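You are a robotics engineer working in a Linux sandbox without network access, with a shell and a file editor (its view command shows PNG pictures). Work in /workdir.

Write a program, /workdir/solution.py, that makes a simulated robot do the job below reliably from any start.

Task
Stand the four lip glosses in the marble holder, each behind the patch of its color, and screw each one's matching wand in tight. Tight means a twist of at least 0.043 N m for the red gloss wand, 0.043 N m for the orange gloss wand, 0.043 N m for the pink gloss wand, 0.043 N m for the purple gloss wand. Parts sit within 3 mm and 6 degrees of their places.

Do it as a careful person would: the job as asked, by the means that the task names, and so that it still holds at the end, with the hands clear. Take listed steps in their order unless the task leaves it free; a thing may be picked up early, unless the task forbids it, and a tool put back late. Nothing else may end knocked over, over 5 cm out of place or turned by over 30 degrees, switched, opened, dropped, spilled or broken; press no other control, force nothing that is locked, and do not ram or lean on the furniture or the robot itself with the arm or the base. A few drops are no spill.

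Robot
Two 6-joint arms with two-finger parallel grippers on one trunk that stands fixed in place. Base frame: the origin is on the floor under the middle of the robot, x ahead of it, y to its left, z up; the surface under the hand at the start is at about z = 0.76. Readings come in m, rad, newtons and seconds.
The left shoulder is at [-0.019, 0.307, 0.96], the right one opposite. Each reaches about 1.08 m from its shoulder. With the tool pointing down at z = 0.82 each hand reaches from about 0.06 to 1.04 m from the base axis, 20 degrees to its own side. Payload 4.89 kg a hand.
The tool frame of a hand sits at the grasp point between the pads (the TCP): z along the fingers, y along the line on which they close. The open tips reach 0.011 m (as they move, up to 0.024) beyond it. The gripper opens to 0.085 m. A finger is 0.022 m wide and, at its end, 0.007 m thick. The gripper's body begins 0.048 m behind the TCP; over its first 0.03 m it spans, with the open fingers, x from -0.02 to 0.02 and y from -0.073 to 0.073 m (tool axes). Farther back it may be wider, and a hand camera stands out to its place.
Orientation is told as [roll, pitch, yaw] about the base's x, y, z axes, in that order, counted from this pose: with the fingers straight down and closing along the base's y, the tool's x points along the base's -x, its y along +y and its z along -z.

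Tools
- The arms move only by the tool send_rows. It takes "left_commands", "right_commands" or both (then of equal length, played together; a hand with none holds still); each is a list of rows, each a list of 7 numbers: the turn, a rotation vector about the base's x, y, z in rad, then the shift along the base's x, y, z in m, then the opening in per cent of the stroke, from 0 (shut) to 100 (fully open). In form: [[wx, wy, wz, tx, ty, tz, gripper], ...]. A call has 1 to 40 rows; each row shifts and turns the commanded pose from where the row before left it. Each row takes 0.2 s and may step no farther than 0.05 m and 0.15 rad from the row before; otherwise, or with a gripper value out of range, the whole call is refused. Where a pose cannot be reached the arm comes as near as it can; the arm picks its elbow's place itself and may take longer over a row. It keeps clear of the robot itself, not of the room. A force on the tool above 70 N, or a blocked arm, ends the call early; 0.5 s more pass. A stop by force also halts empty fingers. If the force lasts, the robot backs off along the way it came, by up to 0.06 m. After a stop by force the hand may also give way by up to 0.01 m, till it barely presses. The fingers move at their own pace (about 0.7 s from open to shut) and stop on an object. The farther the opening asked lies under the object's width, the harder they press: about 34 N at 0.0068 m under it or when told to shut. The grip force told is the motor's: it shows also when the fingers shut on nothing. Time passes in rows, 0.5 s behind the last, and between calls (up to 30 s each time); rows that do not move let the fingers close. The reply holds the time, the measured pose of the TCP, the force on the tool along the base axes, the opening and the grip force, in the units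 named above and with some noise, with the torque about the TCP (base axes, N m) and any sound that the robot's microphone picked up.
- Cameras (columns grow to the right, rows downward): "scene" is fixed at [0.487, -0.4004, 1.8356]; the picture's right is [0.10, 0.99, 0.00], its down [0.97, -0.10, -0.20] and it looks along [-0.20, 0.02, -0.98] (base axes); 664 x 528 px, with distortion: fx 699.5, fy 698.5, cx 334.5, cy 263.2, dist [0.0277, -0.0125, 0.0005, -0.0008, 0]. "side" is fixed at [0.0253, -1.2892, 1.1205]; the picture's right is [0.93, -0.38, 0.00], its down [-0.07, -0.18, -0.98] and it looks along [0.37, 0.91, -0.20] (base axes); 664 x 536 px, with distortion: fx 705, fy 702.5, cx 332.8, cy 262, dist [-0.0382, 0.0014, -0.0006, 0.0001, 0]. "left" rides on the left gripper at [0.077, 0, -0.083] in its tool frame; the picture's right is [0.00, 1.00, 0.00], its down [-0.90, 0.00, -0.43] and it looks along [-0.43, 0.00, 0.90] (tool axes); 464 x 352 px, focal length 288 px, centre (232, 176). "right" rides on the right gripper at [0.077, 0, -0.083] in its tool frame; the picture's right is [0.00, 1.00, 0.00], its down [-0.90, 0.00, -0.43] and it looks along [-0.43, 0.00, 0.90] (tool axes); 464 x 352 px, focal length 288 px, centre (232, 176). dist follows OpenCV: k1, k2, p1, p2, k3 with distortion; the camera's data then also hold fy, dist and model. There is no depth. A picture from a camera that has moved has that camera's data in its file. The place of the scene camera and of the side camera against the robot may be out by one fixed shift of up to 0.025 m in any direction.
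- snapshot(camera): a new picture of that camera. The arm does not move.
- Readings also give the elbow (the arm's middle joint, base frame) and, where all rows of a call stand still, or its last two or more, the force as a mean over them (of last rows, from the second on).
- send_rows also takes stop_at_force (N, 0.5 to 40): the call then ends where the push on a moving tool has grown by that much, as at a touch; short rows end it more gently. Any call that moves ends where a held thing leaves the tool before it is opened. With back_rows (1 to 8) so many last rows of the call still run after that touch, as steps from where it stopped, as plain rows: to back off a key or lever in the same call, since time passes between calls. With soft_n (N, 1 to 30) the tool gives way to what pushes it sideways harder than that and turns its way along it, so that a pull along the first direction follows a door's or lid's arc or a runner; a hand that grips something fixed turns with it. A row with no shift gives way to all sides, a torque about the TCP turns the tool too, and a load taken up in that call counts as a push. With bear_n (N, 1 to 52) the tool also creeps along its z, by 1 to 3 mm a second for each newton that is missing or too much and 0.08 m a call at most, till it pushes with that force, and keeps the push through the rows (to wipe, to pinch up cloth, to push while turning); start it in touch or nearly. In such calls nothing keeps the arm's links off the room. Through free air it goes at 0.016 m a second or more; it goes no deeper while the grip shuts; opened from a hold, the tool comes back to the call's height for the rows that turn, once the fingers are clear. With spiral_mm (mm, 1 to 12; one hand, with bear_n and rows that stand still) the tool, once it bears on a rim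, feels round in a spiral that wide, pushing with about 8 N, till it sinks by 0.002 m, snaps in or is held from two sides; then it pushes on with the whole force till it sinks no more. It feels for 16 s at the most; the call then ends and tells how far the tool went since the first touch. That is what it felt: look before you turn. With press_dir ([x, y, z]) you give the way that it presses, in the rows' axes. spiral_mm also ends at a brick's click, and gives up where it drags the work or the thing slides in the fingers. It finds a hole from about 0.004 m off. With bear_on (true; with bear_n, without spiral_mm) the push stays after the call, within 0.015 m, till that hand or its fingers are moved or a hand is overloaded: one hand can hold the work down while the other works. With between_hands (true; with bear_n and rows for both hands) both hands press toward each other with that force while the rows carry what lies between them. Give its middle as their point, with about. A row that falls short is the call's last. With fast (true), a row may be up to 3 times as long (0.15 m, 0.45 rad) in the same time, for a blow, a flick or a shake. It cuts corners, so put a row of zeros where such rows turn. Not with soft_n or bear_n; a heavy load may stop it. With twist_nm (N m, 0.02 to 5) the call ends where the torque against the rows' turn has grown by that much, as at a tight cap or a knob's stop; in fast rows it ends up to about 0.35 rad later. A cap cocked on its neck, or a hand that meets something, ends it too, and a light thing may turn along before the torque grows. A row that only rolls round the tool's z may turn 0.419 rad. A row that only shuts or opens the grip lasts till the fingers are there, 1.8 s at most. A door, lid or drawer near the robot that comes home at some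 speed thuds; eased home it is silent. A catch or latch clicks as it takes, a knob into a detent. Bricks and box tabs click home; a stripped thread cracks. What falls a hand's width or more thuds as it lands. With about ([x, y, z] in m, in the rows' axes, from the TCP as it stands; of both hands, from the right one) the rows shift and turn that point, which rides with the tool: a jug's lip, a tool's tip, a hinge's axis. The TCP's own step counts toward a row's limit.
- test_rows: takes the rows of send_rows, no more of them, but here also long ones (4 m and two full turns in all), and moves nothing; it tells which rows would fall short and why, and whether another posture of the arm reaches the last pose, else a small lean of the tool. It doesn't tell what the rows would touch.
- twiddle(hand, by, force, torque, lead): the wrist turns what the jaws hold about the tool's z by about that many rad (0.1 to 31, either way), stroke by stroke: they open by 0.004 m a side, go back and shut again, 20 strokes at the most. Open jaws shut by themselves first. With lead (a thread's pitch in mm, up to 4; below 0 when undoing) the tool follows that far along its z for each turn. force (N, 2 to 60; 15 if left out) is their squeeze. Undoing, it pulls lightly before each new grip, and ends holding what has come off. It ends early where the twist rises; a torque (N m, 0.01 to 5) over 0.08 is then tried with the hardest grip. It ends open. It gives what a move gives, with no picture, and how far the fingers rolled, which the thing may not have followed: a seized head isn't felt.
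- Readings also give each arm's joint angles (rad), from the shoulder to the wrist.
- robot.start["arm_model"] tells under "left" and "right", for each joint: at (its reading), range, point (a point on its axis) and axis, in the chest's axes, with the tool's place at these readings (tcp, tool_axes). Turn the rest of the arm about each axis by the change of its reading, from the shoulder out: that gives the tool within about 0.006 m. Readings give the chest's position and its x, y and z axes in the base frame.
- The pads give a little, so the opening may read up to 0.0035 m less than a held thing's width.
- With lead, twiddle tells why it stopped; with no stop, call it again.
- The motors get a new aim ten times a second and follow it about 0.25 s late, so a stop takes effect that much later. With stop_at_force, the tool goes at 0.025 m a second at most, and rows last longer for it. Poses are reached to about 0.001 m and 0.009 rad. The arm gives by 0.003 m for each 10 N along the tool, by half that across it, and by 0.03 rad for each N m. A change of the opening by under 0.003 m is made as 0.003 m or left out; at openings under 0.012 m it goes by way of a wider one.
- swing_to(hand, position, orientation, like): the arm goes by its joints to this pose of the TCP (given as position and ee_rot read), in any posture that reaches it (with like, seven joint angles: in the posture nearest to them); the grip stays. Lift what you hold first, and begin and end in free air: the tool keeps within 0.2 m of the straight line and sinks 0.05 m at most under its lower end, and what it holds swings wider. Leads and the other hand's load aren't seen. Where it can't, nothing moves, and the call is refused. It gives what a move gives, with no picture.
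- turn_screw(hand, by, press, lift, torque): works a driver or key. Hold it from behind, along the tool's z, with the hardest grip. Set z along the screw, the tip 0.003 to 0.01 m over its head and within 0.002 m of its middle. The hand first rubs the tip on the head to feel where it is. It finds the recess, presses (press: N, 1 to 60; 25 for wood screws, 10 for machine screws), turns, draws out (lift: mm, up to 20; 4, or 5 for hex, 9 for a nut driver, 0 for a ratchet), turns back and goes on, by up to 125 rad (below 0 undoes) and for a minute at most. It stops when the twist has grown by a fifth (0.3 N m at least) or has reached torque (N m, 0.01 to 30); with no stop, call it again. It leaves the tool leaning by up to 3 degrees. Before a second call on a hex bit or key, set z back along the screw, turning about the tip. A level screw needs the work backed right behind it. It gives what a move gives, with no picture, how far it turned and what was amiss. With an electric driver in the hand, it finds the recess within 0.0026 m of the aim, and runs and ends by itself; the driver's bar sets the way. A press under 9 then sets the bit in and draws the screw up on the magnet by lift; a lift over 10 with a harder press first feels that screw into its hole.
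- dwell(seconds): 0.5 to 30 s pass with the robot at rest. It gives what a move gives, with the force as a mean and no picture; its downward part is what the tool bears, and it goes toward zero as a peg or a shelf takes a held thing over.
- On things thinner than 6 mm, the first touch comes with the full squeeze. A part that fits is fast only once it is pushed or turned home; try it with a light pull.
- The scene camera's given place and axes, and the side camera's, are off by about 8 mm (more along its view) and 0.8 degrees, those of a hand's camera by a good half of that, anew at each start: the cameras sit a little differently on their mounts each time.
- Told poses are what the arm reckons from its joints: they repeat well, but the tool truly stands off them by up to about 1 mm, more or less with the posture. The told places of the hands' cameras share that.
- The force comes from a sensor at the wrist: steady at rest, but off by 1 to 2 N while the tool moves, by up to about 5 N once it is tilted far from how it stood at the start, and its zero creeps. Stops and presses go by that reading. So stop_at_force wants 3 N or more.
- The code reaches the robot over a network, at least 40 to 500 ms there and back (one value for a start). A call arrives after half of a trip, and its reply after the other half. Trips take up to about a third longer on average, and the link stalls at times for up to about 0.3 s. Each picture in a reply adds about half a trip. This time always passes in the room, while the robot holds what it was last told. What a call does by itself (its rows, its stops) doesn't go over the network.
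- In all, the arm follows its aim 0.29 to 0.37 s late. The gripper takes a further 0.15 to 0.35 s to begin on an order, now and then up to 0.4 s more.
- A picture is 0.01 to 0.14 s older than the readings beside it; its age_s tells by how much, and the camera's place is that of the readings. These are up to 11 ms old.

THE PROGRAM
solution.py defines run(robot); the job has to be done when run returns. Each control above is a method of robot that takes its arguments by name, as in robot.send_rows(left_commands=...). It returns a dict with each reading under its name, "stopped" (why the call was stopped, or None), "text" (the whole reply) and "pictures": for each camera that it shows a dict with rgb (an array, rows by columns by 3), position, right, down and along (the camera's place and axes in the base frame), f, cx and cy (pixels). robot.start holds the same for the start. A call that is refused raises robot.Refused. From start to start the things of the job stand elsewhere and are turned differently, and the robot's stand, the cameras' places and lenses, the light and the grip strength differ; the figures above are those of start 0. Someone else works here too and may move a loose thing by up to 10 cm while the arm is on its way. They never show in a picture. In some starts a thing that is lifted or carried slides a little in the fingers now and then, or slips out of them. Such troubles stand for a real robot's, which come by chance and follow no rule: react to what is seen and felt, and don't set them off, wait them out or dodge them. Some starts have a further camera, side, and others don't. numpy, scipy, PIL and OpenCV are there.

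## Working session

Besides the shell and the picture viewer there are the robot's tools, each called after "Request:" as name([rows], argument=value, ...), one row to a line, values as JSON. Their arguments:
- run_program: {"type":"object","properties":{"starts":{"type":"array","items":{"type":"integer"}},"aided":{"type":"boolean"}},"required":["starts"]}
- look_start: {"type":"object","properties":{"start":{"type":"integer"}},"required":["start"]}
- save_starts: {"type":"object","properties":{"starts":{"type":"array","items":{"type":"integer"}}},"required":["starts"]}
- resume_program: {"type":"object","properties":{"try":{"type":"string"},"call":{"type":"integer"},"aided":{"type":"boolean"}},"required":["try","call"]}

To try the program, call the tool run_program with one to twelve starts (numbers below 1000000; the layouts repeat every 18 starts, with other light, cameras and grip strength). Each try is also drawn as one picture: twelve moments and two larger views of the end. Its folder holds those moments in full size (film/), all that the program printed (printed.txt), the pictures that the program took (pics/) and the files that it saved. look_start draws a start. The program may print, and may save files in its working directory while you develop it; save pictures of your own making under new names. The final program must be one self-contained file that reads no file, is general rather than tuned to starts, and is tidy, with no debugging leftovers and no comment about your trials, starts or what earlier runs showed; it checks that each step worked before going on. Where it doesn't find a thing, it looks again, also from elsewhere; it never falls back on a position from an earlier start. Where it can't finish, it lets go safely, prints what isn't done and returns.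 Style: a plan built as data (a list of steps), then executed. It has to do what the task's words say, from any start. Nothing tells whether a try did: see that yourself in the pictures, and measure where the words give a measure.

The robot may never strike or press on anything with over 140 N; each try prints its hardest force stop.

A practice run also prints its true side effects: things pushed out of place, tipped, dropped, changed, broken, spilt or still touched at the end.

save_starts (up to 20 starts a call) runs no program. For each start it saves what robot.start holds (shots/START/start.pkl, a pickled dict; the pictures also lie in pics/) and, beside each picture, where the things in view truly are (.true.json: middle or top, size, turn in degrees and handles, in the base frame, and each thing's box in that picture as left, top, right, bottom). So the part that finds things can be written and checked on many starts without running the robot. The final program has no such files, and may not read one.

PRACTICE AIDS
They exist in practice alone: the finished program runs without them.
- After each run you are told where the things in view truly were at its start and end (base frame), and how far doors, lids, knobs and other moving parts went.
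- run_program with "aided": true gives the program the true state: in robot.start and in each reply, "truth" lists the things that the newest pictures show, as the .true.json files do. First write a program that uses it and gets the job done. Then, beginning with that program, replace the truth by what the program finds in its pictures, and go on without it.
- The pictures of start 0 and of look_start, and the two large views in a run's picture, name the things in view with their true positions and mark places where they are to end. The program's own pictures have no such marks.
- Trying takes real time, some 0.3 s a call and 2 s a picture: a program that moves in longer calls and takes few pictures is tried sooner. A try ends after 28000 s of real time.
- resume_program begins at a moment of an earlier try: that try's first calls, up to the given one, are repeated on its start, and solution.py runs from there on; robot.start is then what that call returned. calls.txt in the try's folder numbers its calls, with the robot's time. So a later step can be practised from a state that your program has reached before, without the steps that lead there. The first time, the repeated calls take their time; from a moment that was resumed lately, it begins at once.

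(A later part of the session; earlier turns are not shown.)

View /workdir/dev/z.png

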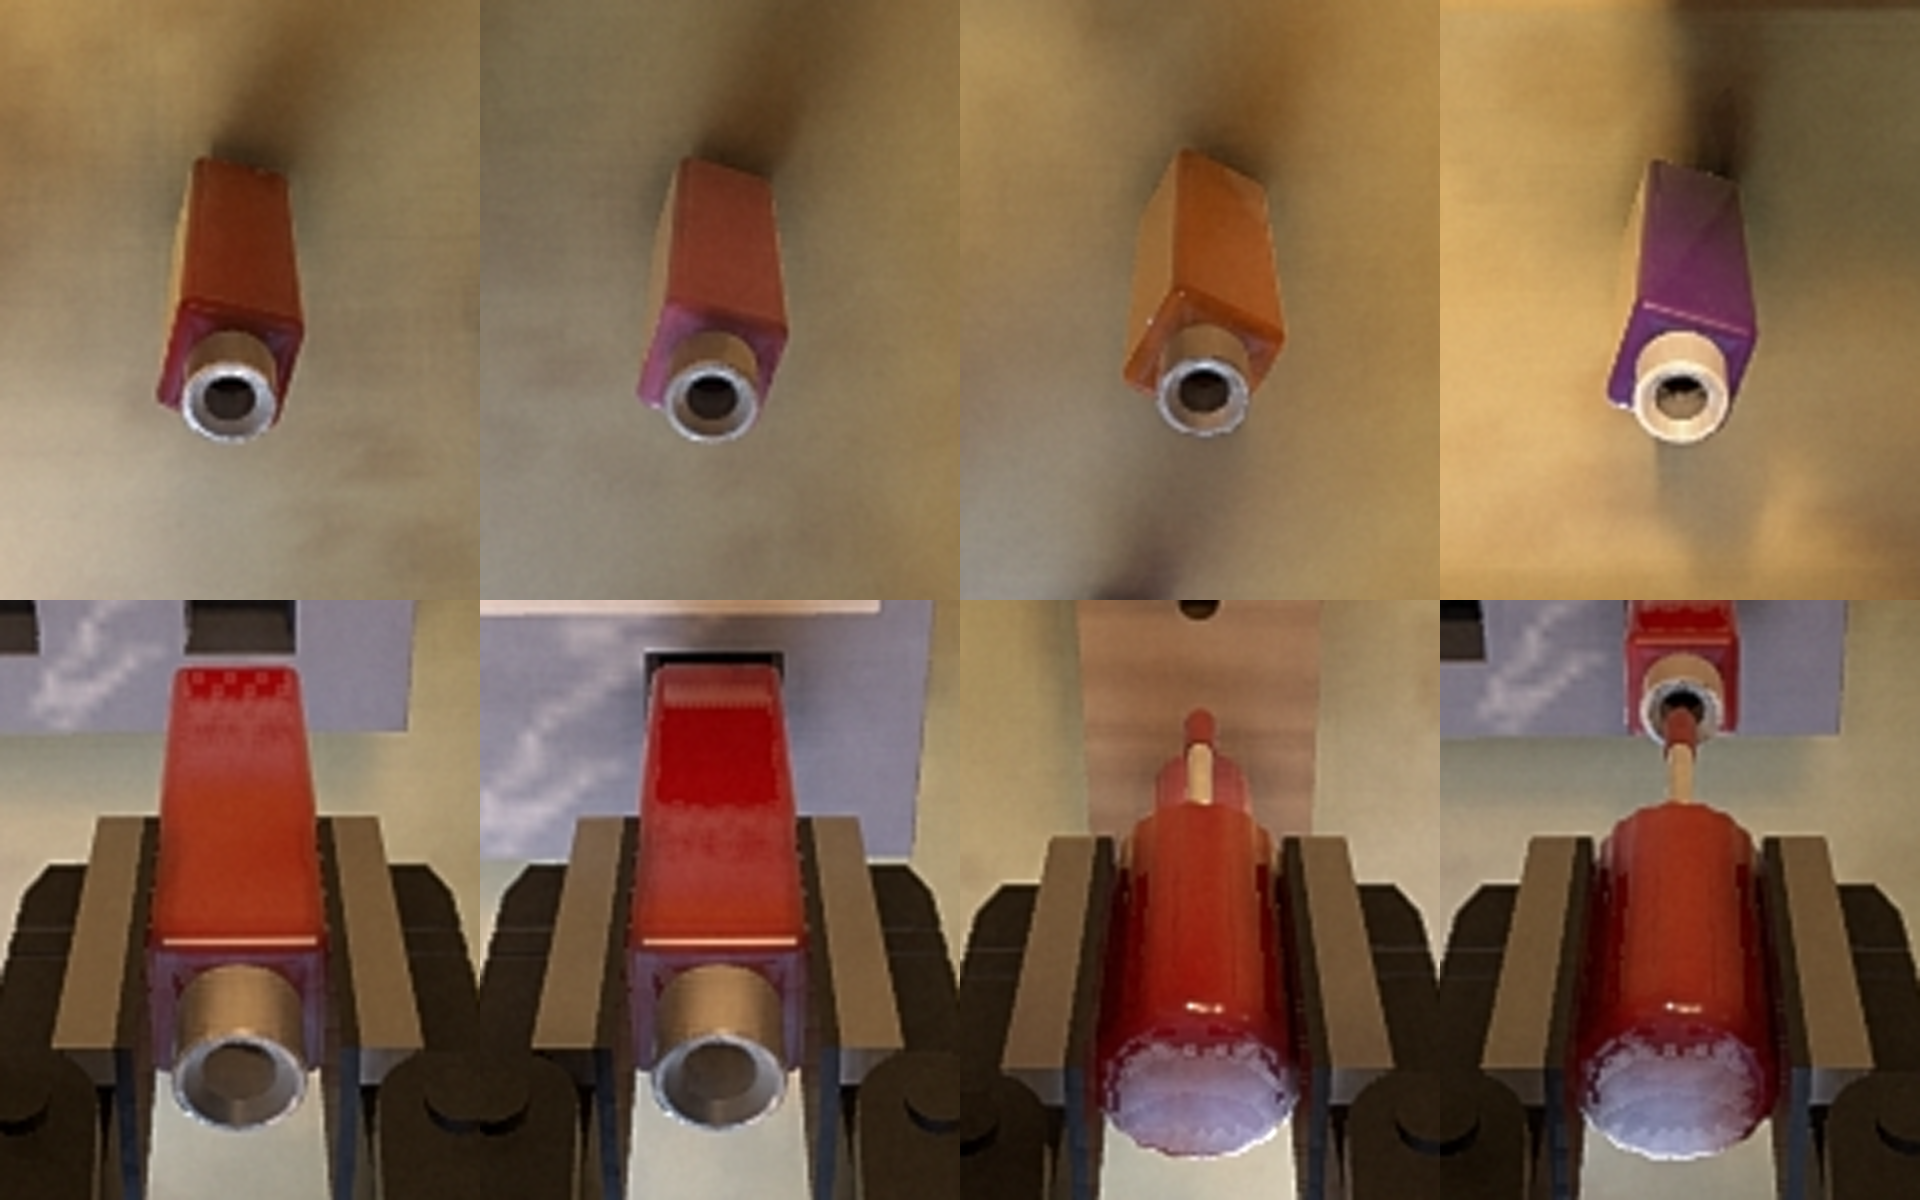

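```bash
cd /workdir && cat > dev/aided.py <<'EOF'
import numpy as np, pickle
from scipy.spatial.transform import Rotation as Rot
def rz(a): return Rot.from_rotvec([0,0,a]).as_matrix()
def wrap(a,p=2*np.pi): return (a+p/2)%p-p/2
class Arm:
    def __init__(s,robot,hand):
        s.robot=robot; s.hand=hand; s.r=robot.start; s.grip=100.; s.sync()
    def sync(s): s.cp=s.p; s.cR=s.R
    @property
    def p(s): return np.array(s.r[s.hand+'_position'])
    @property
    def R(s): return Rot.from_euler('xyz',s.r[s.hand+'_ee_rot']).as_matrix()
    @property
    def gap(s): return s.r[s.hand+'_finger_gap']
    def rows(s,rows,**kw):
        s.r=s.robot.send_rows(**{s.hand+'_commands':[list(map(float,x)) for x in rows]},**kw)
        for x in rows: s.cp=s.cp+np.array(x[3:6]); s.cR=Rot.from_rotvec(x[:3]).as_matrix()@s.cR
        r=s.r;h=s.hand
        e=[l for l in r['text'].split('\n') if not l.startswith(('left','chest','right','t:'))]
        print('t',r['t'],'p',r[h+'_position'],'e',np.round((s.p-s.cp)*1e3,1),'rot',r[h+'_ee_rot'],'F',r[h+'_ft_force'],'Tz',r[h+'_wrist_torque'][2],'gap',r[h+'_finger_gap'],r[h+'_grasp_force'],e or '')
        if r['stopped'] or 'bear_n' in kw: s.sync()
        return s.r
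    def go(s,p,yaw=None,R=None,step=0.04,grip=None,hold=0,**kw):
        if grip is not None: s.grip=grip
        if R is None: R=s.cR if yaw is None else rz(yaw)
        d=np.array(p)-s.cp
        y0=np.arctan2(s.cR[1,0],s.cR[0,0]); y1=np.arctan2(R[1,0],R[0,0])
        t0=Rot.from_matrix(rz(-y0)@s.cR).as_rotvec(); t1=Rot.from_matrix(rz(-y1)@R).as_rotvec()
        n=max(1,int(np.ceil(max(np.linalg.norm(d)/step,(abs(y1-y0)+np.linalg.norm(t1-t0))/0.14))))
        Rs=[rz(y0+(y1-y0)*k/n)@Rot.from_rotvec(t0+(t1-t0)*k/n).as_matrix() for k in range(n+1)]
        rows=[[*Rot.from_matrix(Rs[k+1]@Rs[k].T).as_rotvec(),*(d/n),s.grip] for k in range(n)]+[[0]*6+[s.grip]]*hold
        for k in range(0,len(rows),40): r=s.rows(rows[k:k+40],**kw)
        return r
    def setgrip(s,g):
        s.grip=g
        return s.rows([[0]*6+[g]]*2)
COL=['red','orange','pink','purple']
def run(robot):
    T={}; log=[]
    a=Arm(robot,'right'); l=Arm(robot,'left')
    def snap(tag,cam='right'):
        r=robot.snapshot(camera=cam)
        for t in r['truth']:
            if 'gloss' in t['name'] and t['name'] in T and np.linalg.norm(np.subtract(t['centre'],T[t['name']]['centre']))>0.003 and not tag.startswith(t['name'].split()[0]): print('!! moved',tag,T[t['name']],t)
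            T[t['name']]=t
        log.append(dict(tag=tag,cam=cam,pic=r['pictures'][cam],truth=dict(T),p=a.p,R=a.R,gap=a.gap))
    def rel(name,tag):
        t=T[name]; print('  REL',tag,name,np.round(a.R.T@(np.array(t['centre'])-a.p)*1e3,1),t['yaw'],t['tilt'])
    for t in robot.start['truth']: T[t['name']]=t
    try:
        l.go([0.40,0.45,1.12],0)
        snap('scene','scene')
        if 'marble holder' in T: H=np.array(T['marble holder']['centre']); hy=np.radians(T['marble holder']['yaw'])+np.pi/2
        else:
            c=np.array(T['face cloth']['centre']) if 'face cloth' in T else None
            hy=0 if T['red gloss wand']['centre'][1]<-0.5 else np.pi/4
            H=c+rz(hy)@np.array([-0.252,-0.4385,0.015]) if c is not None else np.array([0.64,-0.06,0.778])
        def view(tag,X,yaw,hc,pitch=0,roll=0):
            R=rz(yaw)@Rot.from_euler('xy',[roll,pitch]).as_matrix()
            ray=R@np.array([0.28,0,-0.96]); cam=np.array(X)-ray*hc/0.96
            a.go(cam-R@np.array([-0.077,0,0.083]),R=R,hold=1); snap(tag)
        top=np.array([H[0],H[1],0.796])
        view('survey0',top+rz(hy)@[-0.04,0,0],hy,0.34)
        if 'marble holder' in T: H=np.array(T['marble holder']['centre']); hy=np.radians(T['marble holder']['yaw'])+np.pi/2
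        top=np.array([H[0],H[1],0.796])
        view('cal0',top,hy,0.18)
        view('cal1',top,hy-1.9,0.24)
        view('cal2',top,hy-0.6,0.24,roll=0.3)
        view('cal3',top,hy+0.3,0.24,pitch=-0.3)
        view('cal4',top,hy+1.4,0.24)
        view('survey1',top+rz(hy)@[-0.06,0.14,0],hy,0.32)
        view('survey2',top+rz(hy)@[-0.02,0.14,0],hy+1.2,0.32)
        done=[]
        def clear(n,y):
            c=np.array(T[n+' lip gloss']['centre']); best=1
            for m in COL:
                if m==n or m in done: continue
                d=np.abs(rz(-y)@(np.array(T[m+' lip gloss']['centre'])-c))[:2]-[0.014,0.036]
                best=min(best,np.linalg.norm(np.maximum(d,0))+min(max(d),0)-0.012)
            return best
        def bestyaw(n):
            y=wrap(np.radians(T[n+' lip gloss']['yaw'])-hy,np.pi/2)+hy
            y2=y-np.pi/2 if y>hy else y+np.pi/2
            return max([y,y2],key=lambda q:min(clear(n,q),0.015))
        while len(done)<4:
            n=max([c for c in COL if c not in done],key=lambda c:min(clear(c,bestyaw(c)),0.015)); i=COL.index(n); name=n+' lip gloss'
            print('==',name)
            c=np.array(T[name]['centre'])
            a.go([*(c+rz(hy)@[0.04,0,0])[:2],0.92],hy,grip=42); snap(n+' look')
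            for k in range(4):
                c=np.array(T[name]['centre']); y=bestyaw(n)
                a.go([c[0],c[1],0.875],y); snap(n+' hover')
                if np.linalg.norm(c-T[name]['centre'])<0.002: break
                print('!! moved on the way',c,T[name])
            if T[name]['tilt']>10: print('!! lying'); done.append(n); continue
            a.go([c[0],c[1],0.820],y,step=0.03)
            a.setgrip(10); snap(n+' gripped'); rel(name,'gripped')
            a.go([c[0],c[1],0.918],y,step=0.03)
            pk=H+rz(hy)@np.array([0.014,0.069-0.046*i,0])
            a.go([pk[0],pk[1],0.918],hy); snap(n+' carried'); rel(name,'carried')
            done.append(n)
            if a.gap<0.012: print('!! lost'); a.setgrip(42); snap(n+' lost','scene'); print(T[name]); continue
            a.go([pk[0],pk[1],0.866],hy,hold=1); snap(n+' above'); rel(name,'above')
            a.go([pk[0],pk[1],0.822],hy,step=0.005,stop_at_force=5)
            if a.p[2]>0.845:
                print('!! rim'); snap(n+' rim'); rel(name,'rim')
                a.rows([[0]*6+[a.grip]]*3,bear_n=8,spiral_mm=4); snap(n+' spiral'); rel(name,'spiral')
            a.setgrip(32); a.go([*a.cp[:2],0.885],hy); snap(n+' placed'); print('  ',T[name],pk)
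        B=np.mean([T[c+' gloss wand']['centre'] for c in COL],0)
        a.go([*a.cp[:2],0.95]); view('wands0',[B[0],B[1],0.846],hy,0.26)
        for i,n in enumerate(COL):
            name=n+' gloss wand'; print('==',name)
            for k in range(4):
                c=np.array(T[name]['centre']); y=np.radians(T[name]['yaw'])+np.pi/2
                a.go([*(c+rz(y)@[0.065,0,0])[:2],0.93],y,grip=45); snap(n+' wlook')
                a.go([c[0],c[1],0.89],y); snap(n+' whover')
                if np.linalg.norm(c-T[name]['centre'])<0.002: break
                print('!! moved on the way',c,T[name])
            a.go([c[0],c[1],0.841],y,step=0.03)
            a.setgrip(12); snap(n+' wgripped'); rel(name,'gripped')
            a.go([c[0],c[1],0.95],y,step=0.03)
            pk=np.array(T[n+' lip gloss']['centre'])
            a.go([pk[0],pk[1],0.95],hy); snap(n+' wcarried'); rel(name,'carried')
            if a.gap<0.013: print('!! lost'); a.setgrip(42); snap(n+' wlost','scene'); print(T[name]); continue
            a.go([pk[0],pk[1],0.92],hy); snap(n+' wabove'); rel(name,'above')
            a.go([pk[0],pk[1],0.85],hy,step=0.005,stop_at_force=4); snap(n+' win'); rel(name,'in')
            a.setgrip(33)
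            a.go([*a.cp[:2],0.872],hy)
            r=robot.twiddle(hand='right',by=16,force=15,lead=2.5,torque=0.08); a.r=r; a.sync(); print([l for l in r['text'].split('\n') if not l.startswith(('left','chest'))])
            a.grip=36; a.go([*a.cp[:2],0.93]); a.go(a.cp,hy); snap(n+' wdone'); print('  ',T[name],T[n+' lip gloss'])
    finally:
        pickle.dump(log,open('log.pkl','wb'))
EOF
cp dev/aided.py solution.py
```

```text
(no output)
```

Request:
run_program(starts=[2,4], aided=true)

```text
start 2: the program ran to its end; ended at 132 s after 117 calls; force stops 0; side effects: none; picture: runs/007_start2/film.png
truly, at the start (base frame, m): red lip gloss middle [0.717, 0.237, 0.794], turned 133.0 degrees; orange lip gloss middle [0.531, 0.147, 0.794], turned -83.0 degrees; pink lip gloss middle [0.614, 0.178, 0.794], turned -82.0 degrees; purple lip gloss middle [0.672, 0.2, 0.794], turned 8.0 degrees; red gloss wand middle [0.867, -0.111, 0.808], turned -55.0 degrees; orange gloss wand middle [0.799, -0.16, 0.808], turned -55.0 degrees; pink gloss wand middle [0.902, -0.087, 0.808], turned -55.0 degrees; purple gloss wand middle [0.833, -0.136, 0.808], turned -55.0 degrees; wand block middle [0.85, -0.124, 0.786], turned -55.0 degrees; brush washing bowl middle [0.806, 0.396, 0.786], turned -45.0 degrees; face cloth middle [0.631, 0.559, 0.763], its own corners [[0.441, 0.547, 0.764], [0.635, 0.374, 0.763], [0.812, 0.568, 0.763], [0.619, 0.741, 0.765]], 100% lying open; marble holder middle [0.764, 0.071, 0.778], turned -45.0 degrees; silver hair clip arm middle [0.971, 0.385, 0.84], turned to -0.0 degrees (shut 0.0, open 24.0); hair clip middle [0.972, 0.385, 0.838], turned -51.0 degrees; gold hair clip arm middle [0.986, 0.4, 0.84],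 turned to -0.0 degrees (shut 0.0, open 24.0); hair clip middle [0.986, 0.4, 0.838], turned -43.0 degrees
truly, at the end (base frame, m): red lip gloss middle [0.717, 0.237, 0.794], turned 133.0 degrees; orange lip gloss middle [0.531, 0.147, 0.794], turned -83.0 degrees; pink lip gloss middle [0.614, 0.178, 0.794], turned -82.0 degrees; purple lip gloss middle [0.672, 0.2, 0.794], turned 8.0 degrees; red gloss wand middle [0.867, -0.111, 0.808], turned -55.0 degrees; orange gloss wand middle [0.799, -0.16, 0.808], turned -55.0 degrees; pink gloss wand middle [0.902, -0.087, 0.808], turned -55.0 degrees; purple gloss wand middle [0.833, -0.136, 0.808], turned -55.0 degrees; marble holder middle [0.764, 0.071, 0.778], turned -45.0 degrees; brush washing bowl middle [0.806, 0.396, 0.786], turned -45.0 degrees; wand block middle [0.85, -0.124, 0.786], turned -55.0 degrees; bangle middle [0.948, 0.198, 0.765], turned -45.0 degrees; face cloth middle [0.631, 0.559, 0.763], its own corners [[0.441, 0.547, 0.764], [0.635, 0.374, 0.763], [0.812, 0.568, 0.763], [0.619, 0.741, 0.765]], 100% lying open
truly, parts that move: silver hair clip arm turns from 0 (shut) to 24 (open) degrees: -0 at the start, -0 to -0 on the way, -0 at the end; gold hair clip arm turns from 0 (shut) to 24 (open) degrees: -0 at the start, -0 to -0 on the way, -0 at the end; mirror light knob turns from 0 (shut) to 120 (open) degrees: 0 at the start, 0 to 0 on the way, 0 at the end
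99, -0.16, 0.808], 'size': [0.02, 0.02, 0.076], 'yaw': -55.0, 'tilt': 0, 'foot_top_z': [0.77, 0.846]}
== pink gloss wand
t 107.9 p [0.888, -0.1154, 0.9914] e [-67.2 -65.7  61.4] rot [-0.003, -0.009, 1.288] F [-0.1, -0.8, -0.7] Tz 0.0 gap 0.0384 0.1 
t 109.4 p [0.8343, -0.1521, 0.9516] e [-67.7 -65.1  61.6] rot [-0.007, -0.007, 1.288] F [1.2, -0.3, -0.2] Tz 0.0 gap 0.0384 0.1 
t 110.6 p [0.8344, -0.1518, 0.9028] e [-67.6 -64.8  61.8] rot [-0.005, -0.005, 1.288] F [-0.1, 0.4, -0.1] Tz -0.01 gap 0.0384 0.1 
t 112.3 p [0.8345, -0.1518, 0.9026] e [-67.5 -64.8  61.6] rot [-0.005, -0.005, 1.288] F [0.2, 0.7, -0.4] Tz -0.01 gap 0.0105 0.1 
  REL gripped pink gloss wand [ 80.6 -46.3 -95.2] -55.0 0
t 114.0 p [0.8344, -0.1518, 1.0111] e [-67.6 -64.8  61.1] rot [-0.005, -0.005, 1.288] F [0.4, -1.2, -0.6] Tz 0.0 gap 0.0105 0.0 
t 116.8 p [0.5462, 0.1127, 1.0117] e [-67.8 -65.3  61.7] rot [-0.009, -0.004, 1.461] F [0.9, -1.0, -0.4] Tz 0.02 gap 0.0105 0.0 
  REL carried pink gloss wand [-160.3 -373.7 -206.4] -55.0 0
!! lost
t 118.6 p [0.5463, 0.1127, 1.0118] e [-67.7 -65.3  61.8] rot [-0.007, -0.005, 1.461] F [0.6, -0.5, 0.3] Tz 0.01 gap 0.0357 0.0 
{'name': 'pink gloss wand', 'centre': [0.902, -0.087, 0.808], 'size': [0.02, 0.02, 0.076], 'yaw': -55.0, 'tilt': 0, 'foot_top_z': [0.77, 0.846]}
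== purple gloss wand
t 121.5 p [0.8188, -0.1643, 0.9919] e [-67.4 -65.6  61.9] rot [-0.007, -0.007, 1.29] F [0.3, 0.0, -0.1] Tz -0.01 gap 0.0388 0.0 
t 122.7 p [0.7652, -0.2013, 0.9517] e [-67.8 -65.3  61.7] rot [-0.01, -0.007, 1.288] F [1.3, -0.8, -0.2] Tz 0.0 gap 0.0384 0.1 
t 124.0 p [0.7652, -0.2013, 0.9021] e [-67.8 -65.3  61.1] rot [-0.009, -0.005, 1.288] F [0.3, -0.5, -0.2] Tz 0.0 gap 0.0384 0.0 
t 125.5 p [0.7653, -0.2014, 0.9019] e [-67.7 -65.4  60.9] rot [-0.009, -0.005, 1.288] F [0.2, -0.6, -0.3] Tz -0.01 gap 0.0105 0.0 
  REL gripped purple gloss wand [ 81.2 -45.9 -94.7] -55.0 0
t 127.1 p [0.7653, -0.2012, 1.0111] e [-67.7 -65.2  61.1] rot [-0.009, -0.005, 1.288] F [0.0, -0.2, -1.1] Tz -0.01 gap 0.0105 0.1 
t 129.8 p [0.6038, 0.1345, 1.011] e [-68.2 -65.5  61. ] rot [-0.009, -0.005, 1.457] F [0.6, -1.2, -0.4] Tz 0.0 gap 0.0105 0.1 
  REL carried purple gloss wand [-243.7 -256.6 -204.1] -55.0 0
!! lost
t 131.7 p [0.6041, 0.1342, 1.011] e [-67.9 -65.8  61. ] rot [-0.008, -0.007, 1.458] F [1.1, -1.1, -0.5] Tz 0.01 gap 0.0357 0.1 
{'name': 'purple gloss wand', 'centre': [0.833, -0.136, 0.808], 'size': [0.02, 0.02, 0.076], 'yaw': -55.0, 'tilt': 0, 'foot_top_z': [0.77, 0.846]}

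start 4: the program ran to its end; ended at 417 s after 165 calls; force stops 0; side effects: none; picture: runs/007_start4/film.png
truly, at the start (base frame, m): red lip gloss middle [0.553, -0.305, 0.794], turned 4.0 degrees; orange lip gloss middle [0.38, -0.395, 0.794], turned -122.0 degrees; pink lip gloss middle [0.605, -0.353, 0.794], turned -79.0 degrees; purple lip gloss middle [0.485, -0.35, 0.794], turned -100.0 degrees; red gloss wand middle [0.577, -0.639, 0.808], turned -88.0 degrees; orange gloss wand middle [0.493, -0.642, 0.808], turned -88.0 degrees; pink gloss wand middle [0.619, -0.637, 0.808], turned -88.0 degrees; purple gloss wand middle [0.535, -0.64, 0.808], turned -88.0 degrees; face cloth middle [0.792, -0.052, 0.763], its own corners [[0.649, 0.075, 0.764], [0.663, -0.185, 0.763], [0.926, -0.173, 0.763], [0.911, 0.086, 0.765]], 100% lying open; wand block middle [0.556, -0.639, 0.786], turned -88.0 degrees; marble holder middle [0.54, -0.49, 0.778], turned -90.0 degrees; brush washing bowl middle [0.8, -0.29, 0.786], turned -90.0 degrees
truly, at the end (base frame, m): red lip gloss middle [0.554, -0.422, 0.805], turned -1.0 degrees; orange lip gloss middle [0.554, -0.467, 0.805], turned -90.0 degrees; pink lip gloss middle [0.554, -0.513, 0.805], turned -90.0 degrees; purple lip gloss middle [0.554, -0.559, 0.805], turned -91.0 degrees; red gloss wand middle [0.554, -0.422, 0.826], turned -90.0 degrees; orange gloss wand middle [0.554, -0.467, 0.826], turned -91.0 degrees; pink gloss wand middle [0.554, -0.513, 0.826], turned -90.0 degrees; purple gloss wand middle [0.554, -0.559, 0.826], turned -91.0 degrees; wand block middle [0.556, -0.639, 0.786], turned -88.0 degrees; marble holder middle [0.54, -0.49, 0.778], turned -90.0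 degrees; bangle middle [0.76, -0.53, 0.765], turned -90.0 degrees; brush washing bowl middle [0.8, -0.29, 0.786], turned -90.0 degrees; silver hair clip arm middle [0.909, -0.415, 0.84], turned to -0.0 degrees (shut 0.0, open 24.0); mirror light knob middle [0.812, -0.821, 0.79], turned to 0.0 degrees (shut 0.0, open 120.0); hair clip middle [0.909, -0.415, 0.838], turned -96.0 degrees; gold hair clip arm middle [0.93, -0.415, 0.84], turned to -0.0 degrees (shut 0.0, open 24.0)
truly, parts that move: silver hair clip arm turns from 0 (shut) to 24 (open) degrees: -0 at the start, -0 to -0 on the way, -0 at the end; gold hair clip arm turns from 0 (shut) to 24 (open) degrees: -0 at the start, -0 to -0 on the way, -0 at the end; mirror light knob turns from 0 (shut) to 120 (open) degrees: 0 at the start, 0 to 0 on the way, 0 at the end
rot [-0.002, -0.005, 0.036] F [0.1, 0.1, 0.6] Tz 0.0 gap 0.0378 0.0 
t 342.6 p [0.5347, -0.6395, 0.8409] e [-0.3  0.5 -0.1] rot [-0.002, -0.002, 0.036] F [-0.2, -0.1, 0.7] Tz 0.02 gap 0.0378 0.2 
t 344.4 p [0.5347, -0.6395, 0.8408] e [-0.3  0.5 -0.2] rot [-0.002, -0.002, 0.036] F [-0.5, 0.4, 0.5] Tz 0.02 gap 0.0195 35.5 
  REL gripped purple gloss wand [  0.2  -0.4 -32.8] -88.0 0
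t 346.1 p [0.5345, -0.6396, 0.95] e [-0.5  0.4  0. ] rot [-0.002, -0.002, 0.036] F [-0.4, 0.3, 0.5] Tz -0.01 gap 0.0195 35.5 
t 347.4 p [0.5529, -0.559, 0.9496] e [-0.1  0.  -0.4] rot [0.004, 0.003, 0.005] F [0.2, 0.6, 0.2] Tz 0.0 gap 0.0195 35.1 
  REL carried purple gloss wand [  0.2  -0.1 -32.6] -90.0 0
t 348.5 p [0.5531, -0.5585, 0.92] e [0.1 0.5 0. ] rot [0.004, 0.003, 0.003] F [-0.2, -0.4, -0.5] Tz 0.02 gap 0.0195 35.7 
  REL above purple gloss wand [ -0.   -0.6 -33. ] -90.0 0
t 352.1 p [0.5532, -0.5586, 0.8641] e [ 0.2  0.4 14.1] rot [0.004, 0.003, 0.003] F [-0.9, 0.0, 1.9] Tz 0.01 gap 0.0195 34.8 ["stopped in row 14 (right hand): the force on the tool changed by as much as was asked; the commanded pose now lies on the row's line, as far along as the tool got"]
  REL in purple gloss wand [ -0.1  -0.5 -33.1] -90.0 0
t 353.8 p [0.5532, -0.5586, 0.8641] e [0. 0. 0.] rot [0.004, 0.003, 0.005] F [-0.8, 0.1, 1.0] Tz 0.02 gap 0.0285 0.1 
t 354.8 p [0.5526, -0.5589, 0.8718] e [-0.6 -0.3 -0.2] rot [-0.005, 0.0, -0.005] F [-0.7, 0.6, 0.3] Tz -0.01 gap 0.0285 0.2 
['t: 414.8', 'right_position: [0.5533, -0.5583, 0.868]', 'right_ee_rot: [-0.005, -0.01, -0.37]', 'right_ft_force: [-0.6, 0.6, -0.1]', 'right_mean force: [-0.75, 0.67, -0.11]', 'right_wrist_torque: [-0.1, -0.09, 0.01]', 'right_finger_gap: 0.0289', 'right_grasp_force: 0.1', 'right_joint angles: [-0.536, 0.243, 0.0, 2.066, 2.32, 1.574, -0.166]', 'right_elbow: [0.1508, -0.466, 1.3732]', 'fingers rolled: 12.793', 'strokes: 7', 'stopped: the twist at the wrist rose to the torque asked for']
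t 415.9 p [0.5537, -0.5586, 0.93] e [ 0.4 -0.3  0. ] rot [-0.007, -0.012, -0.37] F [-0.7, 0.3, -0.2] Tz -0.01 gap 0.0289 0.1 
t 417.3 p [0.5539, -0.5586, 0.9299] e [ 0.6 -0.3 -0.1] rot [-0.002, -0.002, 0.002] F [0.3, 0.3, 0.3] Tz 0.01 gap 0.0289 0.0 
   {'name': 'purple gloss wand', 'centre': [0.554, -0.559, 0.826], 'size': [0.02, 0.02, 0.076], 'yaw': -91.0, 'tilt': 0, 'foot_top_z': [0.788, 0.864]} {'name': 'purple lip gloss', 'centre': [0.554, -0.559, 0.805], 'size': [0.018, 0.018, 0.069], 'yaw': -91.0, 'tilt': 0, 'foot_top_z': [0.77, 0.839]}
```

```bash
cd /workdir; head -14 runs/007_start2/printed.txt | cut -c1-400; echo; head -48 runs/007_start4/printed.txt | cut -c1-200; grep -E "strokes|!!" runs/007_start4/printed.txt | cut -c1-700; ls -la runs/007_start4
```

```text
t 1.9 p [0.4001, 0.4499, 1.1196] e [ 0.1 -0.1 -0.4] rot [-0.002, -0.003, 0.0] F [-0.3, -0.4, 0.0] Tz 0.01 gap 0.0853 0.1 
t 4.1 p [0.7196, 0.0267, 1.0534] e [-0.4 -0.3  0.4] rot [-0.002, 0.002, 0.791] F [0.7, -0.1, -0.3] Tz 0.0 gap 0.0853 0.2 
t 6.3 p [0.7811, 0.0884, 0.8929] e [-0.2  0.1 -0.1] rot [-0.002, 0.002, 0.791] F [0.7, -0.5, 0.2] Tz -0.01 gap 0.0853 0.1 
t 10.2 p [0.7674, 0.0645, 0.9535] e [ 0.3 -0.2  0.5] rot [-0.002, 0.0, -1.114] F [0.6, -0.2, -0.5] Tz -0.02 gap 0.0853 0.0 
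t 13.6 p [0.7792, 0.0265, 0.9461] e [-0.2 -0.2  0.1] rot [0.297, -0.004, 0.185] F [1.3, 1.2, -0.5] Tz 0.09 gap 0.0853 0.0 
t 16.6 p [0.7457, 0.0348, 0.9485] e [ 0.2 -1.1  0.4] rot [0.0, -0.3, 1.085] F [1.3, -0.5, -0.8] Tz 0.06 gap 0.0853 0.1 
t 19.9 p [0.7593, 0.0757, 0.9523] e [-0.7 -1.  -0.7] rot [-0.002, 0.0, 2.187] F [0.2, -0.7, -0.4] Tz 0.0 gap 0.0853 0.0 
t 22.9 p [0.611, 0.1149, 1.0328] e [-0.  -1.1 -0.2] rot [0.003, 0.0, 0.785] F [0.6, -0.6, -0.2] Tz -0.01 gap 0.0853 0.0 
t 25.8 p [0.6579, 0.1401, 1.0324] e [ 0.5 -0.8 -0.6] rot [0.003, 0.002, 1.988] F [0.4, -1.0, -0.4] Tz -0.01 gap 0.0853 0.1 
== red lip gloss
t 27.6 p [0.6958, 0.1948, 0.982] e [-49.5 -70.5  62. ] rot [-0.002, -0.004, 1.45] F [0.1, -0.3, -0.6] Tz 0.0 gap 0.036 0.2 
t 28.9 p [0.6669, 0.166, 0.937] e [-50.1 -71.   62. ] rot [-0.002, -0.005, 1.419] F [1.2, -0.3, 0.1] Tz 0.01 gap 0.036 0.1 
t 30.2 p [0.668, 0.1663, 0.8819] e [-49.  -70.7  61.9] rot [-0.002, -0.005, 1.419] F [-0.2, -0.4, -0.3] Tz 0.0 gap 0.036 0.0 
t 31.9 p [0.6674, 0.166, 0.8818] e [-49.6 -71.   61.8] rot [0.0, -0.005, 1.419] F [0.2, -0.4, -0.8] Tz -0.01 gap 0.0085 0.0 

t 3.4 p [0.3993, 0.449, 1.1194] e [-0.7 -1.  -0.6] rot [-0.003, -0.001, 0.0] F [0.7, -0.5, 0.4] Tz -0.01 gap 0.085 0.1 
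t 6.3 p [0.4779, -0.4896, 1.0523] e [ 0.1  0.4 -0.7] rot [0.0, 0.004, 0.002] F [-0.3, -0.1, -0.3] Tz 0.02 gap 0.085 0.0 
t 8.4 p [0.5645, -0.4894, 0.8928] e [ 0.   0.6 -0.2] rot [0.002, 0.004, 0.002] F [-0.6, 0.7, 0.8] Tz 0.01 gap 0.085 0.0 
t 12.3 p [0.5379, -0.4968, 0.9532] e [ 0.2 -0.2  0.2] rot [0.0, 0.0, -1.899] F [0.2, 0.6, 0.2] Tz 0.01 gap 0.085 0.0 
t 15.8 p [0.5196, -0.5323, 0.9452] e [ 0.  -0.1 -0.8] rot [0.305, 0.002, -0.599] F [-1.4, 0.4, 0.3] Tz -0.05 gap 0.085 0.0 
t 18.9 p [0.5017, -0.5017, 0.9474] e [-0.4  0.  -0.7] rot [-0.002, -0.297, 0.299] F [-0.8, -0.7, 0.1] Tz 0.04 gap 0.085 0.0 
t 22.0 p [0.5409, -0.4825, 0.9529] e [-0.3  0.6 -0.1] rot [-0.002, 0.002, 1.398] F [-0.4, 0.6, -0.1] Tz 0.01 gap 0.085 0.0 
t 25.1 p [0.4624, -0.35, 1.0327] e [-1.3 -0.  -0.3] rot [0.005, 0.0, -0.002] F [-0.6, 1.0, -0.4] Tz 0.0 gap 0.085 0.1 
t 28.0 p [0.5133, -0.3651, 1.0328] e [-0.8  0.1 -0.2] rot [0.003, 0.0, 1.197] F [-1.4, 0.8, 0.5] Tz 0.01 gap 0.085 0.0 
== red lip gloss
t 30.7 p [0.5919, -0.3042, 0.9194] e [-1.1  0.8 -0.6] rot [-0.002, 0.007, 0.0] F [-1.5, 0.2, 1.0] Tz 0.02 gap 0.0359 0.1 
t 32.0 p [0.552, -0.305, 0.8743] e [-1.   0.  -0.7] rot [0.004, -0.001, 0.068] F [-0.4, 0.8, 0.7] Tz 0.01 gap 0.0359 0.1 
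t 33.3 p [0.5519, -0.3049, 0.8193] e [-1.1  0.1 -0.7] rot [0.004, 0.0, 0.068] F [-0.7, 1.6, 0.2] Tz 0.02 gap 0.0359 0.0 
t 34.9 p [0.5519, -0.305, 0.8193] e [-1.1  0.  -0.7] rot [0.004, 0.0, 0.068] F [-0.6, 1.7, 0.2] Tz 0.01 gap 0.0179 37.2 
  REL gripped red lip gloss [  1.1  -0.2 -24.3] 4.0 0
t 36.6 p [0.552, -0.3049, 0.9174] e [-1.   0.1 -0.6] rot [0.004, 0.0, 0.068] F [0.4, 0.4, 0.6] Tz -0.01 gap 0.0179 36.7 
t 38.0 p [0.553, -0.4211, 0.9174] e [-1.  -0.1 -0.6] rot [-0.002, 0.004, 0.003] F [0.1, 1.2, 0.1] Tz 0.0 gap 0.0179 37.1 
  REL carried red lip gloss [  1.1  -0.9 -25.4] 0.0 0
t 39.5 p [0.5532, -0.4206, 0.8653] e [-0.8  0.4 -0.7] rot [-0.002, 0.004, 0.003] F [-0.6, 0.2, 1.1] Tz 0.03 gap 0.0179 37.3 
  REL above red lip gloss [  0.9  -0.4 -25.3] 0.0 0
t 42.2 p [0.5534, -0.4206, 0.8291] e [-0.6  0.4  7.1] rot [-0.002, 0.004, 0.003] F [-0.5, 0.7, 1.2] Tz 0.03 gap 0.0179 36.7 ["stopped in row 9 (right hand): the force on the tool changed by as much as
t 43.7 p [0.5533, -0.4206, 0.8291] e [-0.1  0.   0. ] rot [-0.002, 0.002, 0.003] F [-0.7, 1.1, 0.5] Tz 0.02 gap 0.0273 0.1 
t 44.9 p [0.5528, -0.4205, 0.8851] e [-0.6  0.1  0.1] rot [0.002, -0.005, -0.005] F [-0.7, 1.1, -0.5] Tz 0.0 gap 0.0273 0.0 
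   {'name': 'red lip gloss', 'centre': [0.554, -0.422, 0.805], 'size': [0.018, 0.018, 0.069], 'yaw': 0.0, 'tilt': 0, 'foot_top_z': [0.77, 0.839]} [ 0.554 -0.421  0.778]
== orange lip gloss
t 46.6 p [0.4194, -0.3951, 0.9204] e [-0.6 -0.1  0.4] rot [0.002, -0.008, -0.005] F [-1.1, 0.9, 0.5] Tz 0.0 gap 0.0363 0.1 
t 48.3 p [0.3794, -0.3952, 0.875] e [-0.6 -0.2 -0. ] rot [0.003, -0.005, -0.564] F [-0.3, 1.3, 0.6] Tz 0.01 gap 0.0363 0.1 
t 49.6 p [0.3796, -0.3945, 0.8205] e [-0.4  0.5  0.5] rot [0.002, -0.003, -0.562] F [-0.5, 0.8, 0.2] Tz 0.01 gap 0.0363 0.0 
t 51.1 p [0.3795, -0.3945, 0.8204] e [-0.5  0.5  0.4] rot [0.002, -0.003, -0.562] F [-0.1, 0.8, 0.1] Tz 0.0 gap 0.0179 34.3 
  REL gripped orange lip gloss [  0.6  -0.2 -25.4] -122.0 0
t 52.8 p [0.3792, -0.3946, 0.9185] e [-0.8  0.4  0.5] rot [0.002, -0.003, -0.562] F [-0.7, 0.8, -0.9] Tz 0.0 gap 0.0179 33.9 
t 54.6 p [0.554, -0.4673, 0.9177] e [ 0.  -0.3 -0.3] rot [0.002, -0.002, -0.003] F [-0.7, 1.1, -0.1] Tz 0.01 gap 0.0179 34.5 
  REL carried orange lip gloss [ -0.   -0.8 -25.7] -90.0 0
t 56.1 p [0.5541, -0.4673, 0.8661] e [ 0.1 -0.3  0.1] rot [0.002, -0.003, -0.003] F [-0.7, 1.0, 0.9] Tz 0.02 gap 0.0179 34.4 
  REL above orange lip gloss [ -0.2  -0.8 -25.1] -90.0 0
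t 58.8 p [0.5541, -0.4672, 0.8301] e [ 0.1 -0.2  8.1] rot [0.0, -0.003, -0.003] F [-1.2, 0.8, 1.6] Tz 0.01 gap 0.0179 34.4 ["stopped in row 9 (right hand): the force on the tool changed by as much as 
t 60.4 p [0.5541, -0.4672, 0.8301] e [0. 0. 0.] rot [0.002, -0.005, -0.003] F [-0.9, 0.9, 0.5] Tz 0.02 gap 0.0269 0.1 
t 61.5 p [0.553, -0.4669, 0.8853] e [-1.1  0.3  0.3] rot [0.003, 0.0, -0.004] F [-1.2, 0.8, 0.2] Tz 0.0 gap 0.0269 0.0 
   {'name': 'orange lip gloss', 'centre': [0.554, -0.468, 0.805], 'size': [0.018, 0.018, 0.069], 'yaw': -90.0, 'tilt': 0, 'foot_top_z': [0.77, 0.839]} [ 0.554 -0.467  0.778]
== pink lip gloss
t 63.4 p [0.6443, -0.3524, 0.9199] e [-0.7  0.6 -0.1] rot [0.002, 0.003, -0.004] F [-0.7, 0.3, 0.5] Tz 0.0 gap 0.0355 0.0 
t 64.7 p [0.6047, -0.3532, 0.8755] e [-0.3 -0.2  0.5] rot [0.004, 0.002, 0.19] F [-1.0, 0.2, 1.4] Tz 0.01 gap 0.0355 0.1 
t 66.0 p [0.6048, -0.353, 0.8205] e [-0.2  0.   0.5] rot [0.003, 0.005, 0.19] F [-0.2, 0.2, 0.5] Tz 0.02 gap 0.0355 0.0 
t 67.8 p [0.6048, -0.353, 0.8204] e [-0.2  0.   0.4] rot [0.003, 0.005, 0.19] F [-0.7, 0.0, 0.8] Tz 0.02 gap 0.0179 37.6 
  REL gripped pink lip gloss [  0.3  -0.1 -25.4] -79.0 1
t 69.5 p [0.6042, -0.3527, 0.9184] e [-0.8  0.3  0.4] rot [0.004, 0.002, 0.19] F [-1.0, 1.2, -0.8] Tz -0.01 gap 0.0179 37.9 
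t 71.2 p [0.5528, -0.5122, 0.918] e [-1.2  0.8 -0. ] rot [0.002, -0.003, 0.002] F [-0.4, 1.2, -0.2] Tz 0.01 gap 0.0179 37.9 
  REL carried pink lip gloss [  0.1  -0.9 -26. ] -90.0 1
['t: 175.9', 'right_position: [0.5536, -0.4213, 0.8688]', 'right_ee_rot: [-0.001, -0.014, -0.297]', 'right_ft_force: [0.0, 0.2, 0.5]', 'right_mean force: [-0.11, 0.18, 0.51]', 'right_wrist_torque: [-0.05, 0.01, 0.0]', 'right_finger_gap: 0.0289', 'right_grasp_force: 0.1', 'right_joint angles: [-0.278, 0.201, 0.0, 2.119, 2.334, 1.573, 0.021]', 'right_elbow: [0.143, -0.4362, 1.3759]', 'fingers rolled: 12.497', 'strokes: 7', 'stopped: the twist at the wrist rose to the torque asked for']
['t: 256.2', 'right_position: [0.5539, -0.4662, 0.8682]', 'right_ee_rot: [-0.005, -0.013, -0.312]', 'right_ft_force: [-0.5, -0.3, 0.4]', 'right_mean force: [-0.5, -0.22, 0.17]', 'right_wrist_torque: [0.05, -0.07, 0.01]', 'right_finger_gap: 0.0289', 'right_grasp_force: 0.0', 'right_joint angles: [-0.365, 0.208, 0.0, 2.112, 2.332, 1.576, -0.052]', 'right_elbow: [0.1441, -0.445, 1.376]', 'fingers rolled: 12.619', 'strokes: 7', 'stopped: the twist at the wrist rose to the torque asked for']
['t: 335.8', 'right_position: [0.5534, -0.5125, 0.8672]', 'right_ee_rot: [0.0, -0.014, -0.354]', 'right_ft_force: [-1.0, 0.6, 0.3]', 'right_mean force: [-0.85, 0.68, 0.41]', 'right_wrist_torque: [-0.1, -0.13, 0.01]', 'right_finger_gap: 0.0289', 'right_grasp_force: 0.1', 'right_joint angles: [-0.457, 0.22, 0.0, 2.098, 2.334, 1.569, -0.103]', 'right_elbow: [0.1471, -0.455, 1.375]', 'fingers rolled: 12.793', 'strokes: 7', 'stopped: the twist at the wrist rose to the torque asked for']
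['t: 414.8', 'right_position: [0.5533, -0.5583, 0.868]', 'right_ee_rot: [-0.005, -0.01, -0.37]', 'right_ft_force: [-0.6, 0.6, -0.1]', 'right_mean force: [-0.75, 0.67, -0.11]', 'right_wrist_torque: [-0.1, -0.09, 0.01]', 'right_finger_gap: 0.0289', 'right_grasp_force: 0.1', 'right_joint angles: [-0.536, 0.243, 0.0, 2.066, 2.32, 1.574, -0.166]', 'right_elbow: [0.1508, -0.466, 1.3732]', 'fingers rolled: 12.793', 'strokes: 7', 'stopped: the twist at the wrist rose to the torque asked for']
total 31824
drwxr-xr-x 4 agent agent     4096 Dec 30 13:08 .
drwxr-xr-x 9 agent agent     4096 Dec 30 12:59 ..
-rw-r--r-- 1 agent agent     3359 Jan  1  1970 calls.txt
drwxr-xr-x 2 agent agent     4096 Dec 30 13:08 film
-rw-r--r-- 1 agent agent  1408266 Jan  1  1970 film.png
-rw-r--r-- 1 agent agent 31124163 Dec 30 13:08 log.pkl
drwxr-xr-x 2 agent agent     4096 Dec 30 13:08 pics
-rw-r--r-- 1 agent agent    19066 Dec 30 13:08 printed.txt
-rw-r--r-- 1 agent agent     7789 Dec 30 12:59 solution.py
```

View /workdir/runs/007_start4/film.png

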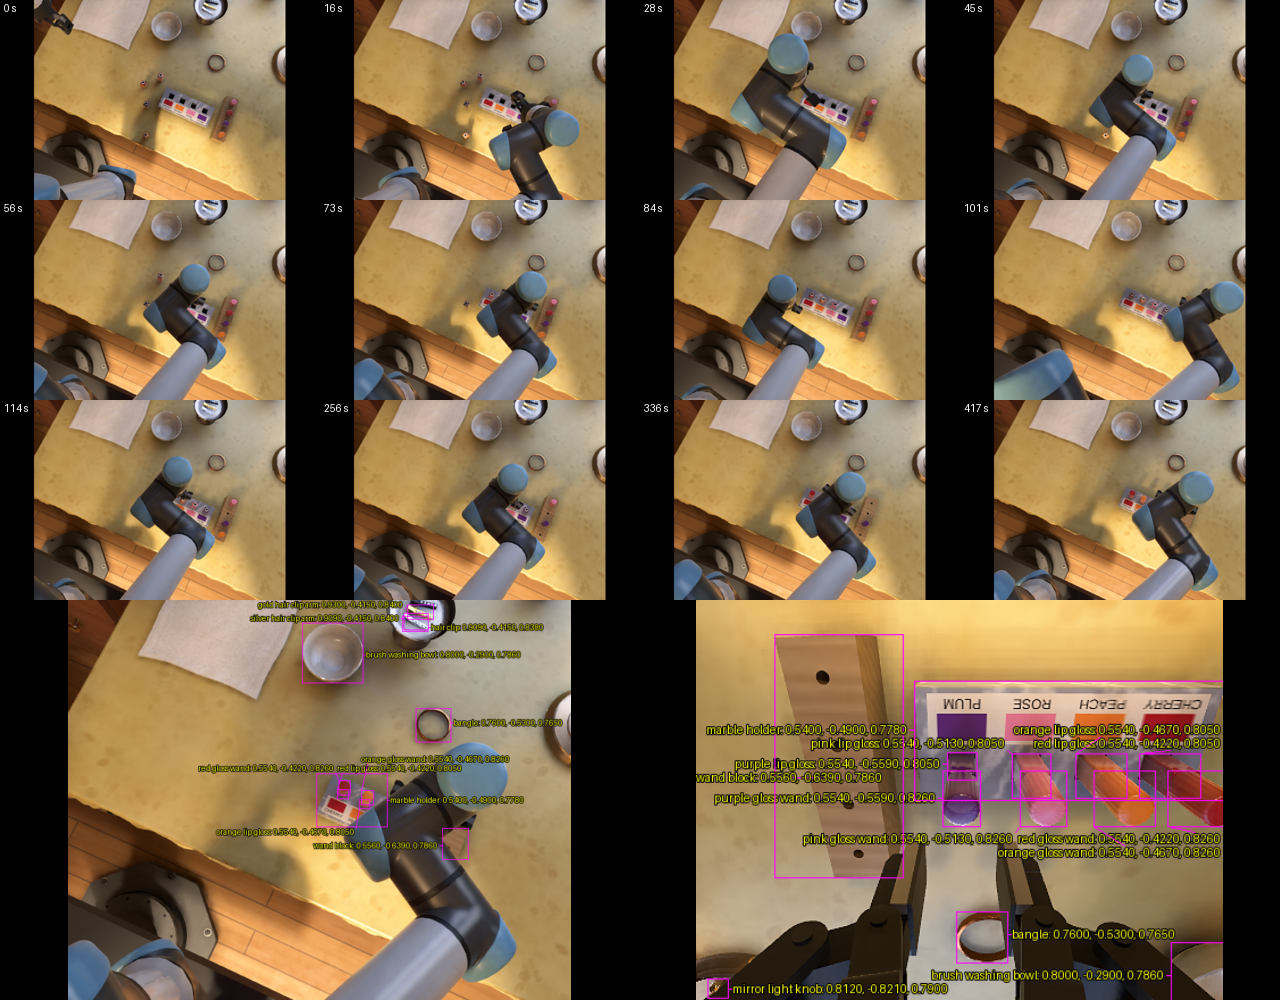

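```bash
cd /workdir && sed -n 15,22p runs/007_start2/calls.txt; cat dev/common.py > solution.py; cat >> solution.py <<'EOF'
def run(robot):
    a=Arm(robot,'right'); a.r=robot.dwell(seconds=0.5); a.grip=42
    print(a.r['text'])
    def test(p,y):
        d=np.array(p)-a.p; w=Rot.from_matrix(rz(y)@a.R.T).as_rotvec()
        r=robot.test_rows(right_commands=[[*map(float,w/4),*map(float,d/4),42]]*4); print(p,y,r['text'],{k:v for k,v in r.items() if k not in('text','truth')})
    test([0.745,0.265,0.92],0.785)
    test([0.717,0.237,0.82],0.785)
    test([0.717,0.237,0.95],0.785)
    test([0.78,0.31,0.82],0.785)
    test([0.78,0.31,0.92],0.785)
    r=a.go([0.745,0.265,0.92],0.785); print(r['text'])
    r=a.go([0.745,0.265,0.92],0.785); print(r['text'])
EOF
```

```text
15 22.9 s send_rows
16 23.0 s snapshot
17 25.8 s send_rows
18 25.8 s snapshot
19 27.6 s send_rows
20 27.7 s snapshot
21 28.9 s send_rows
22 29.0 s snapshot
```

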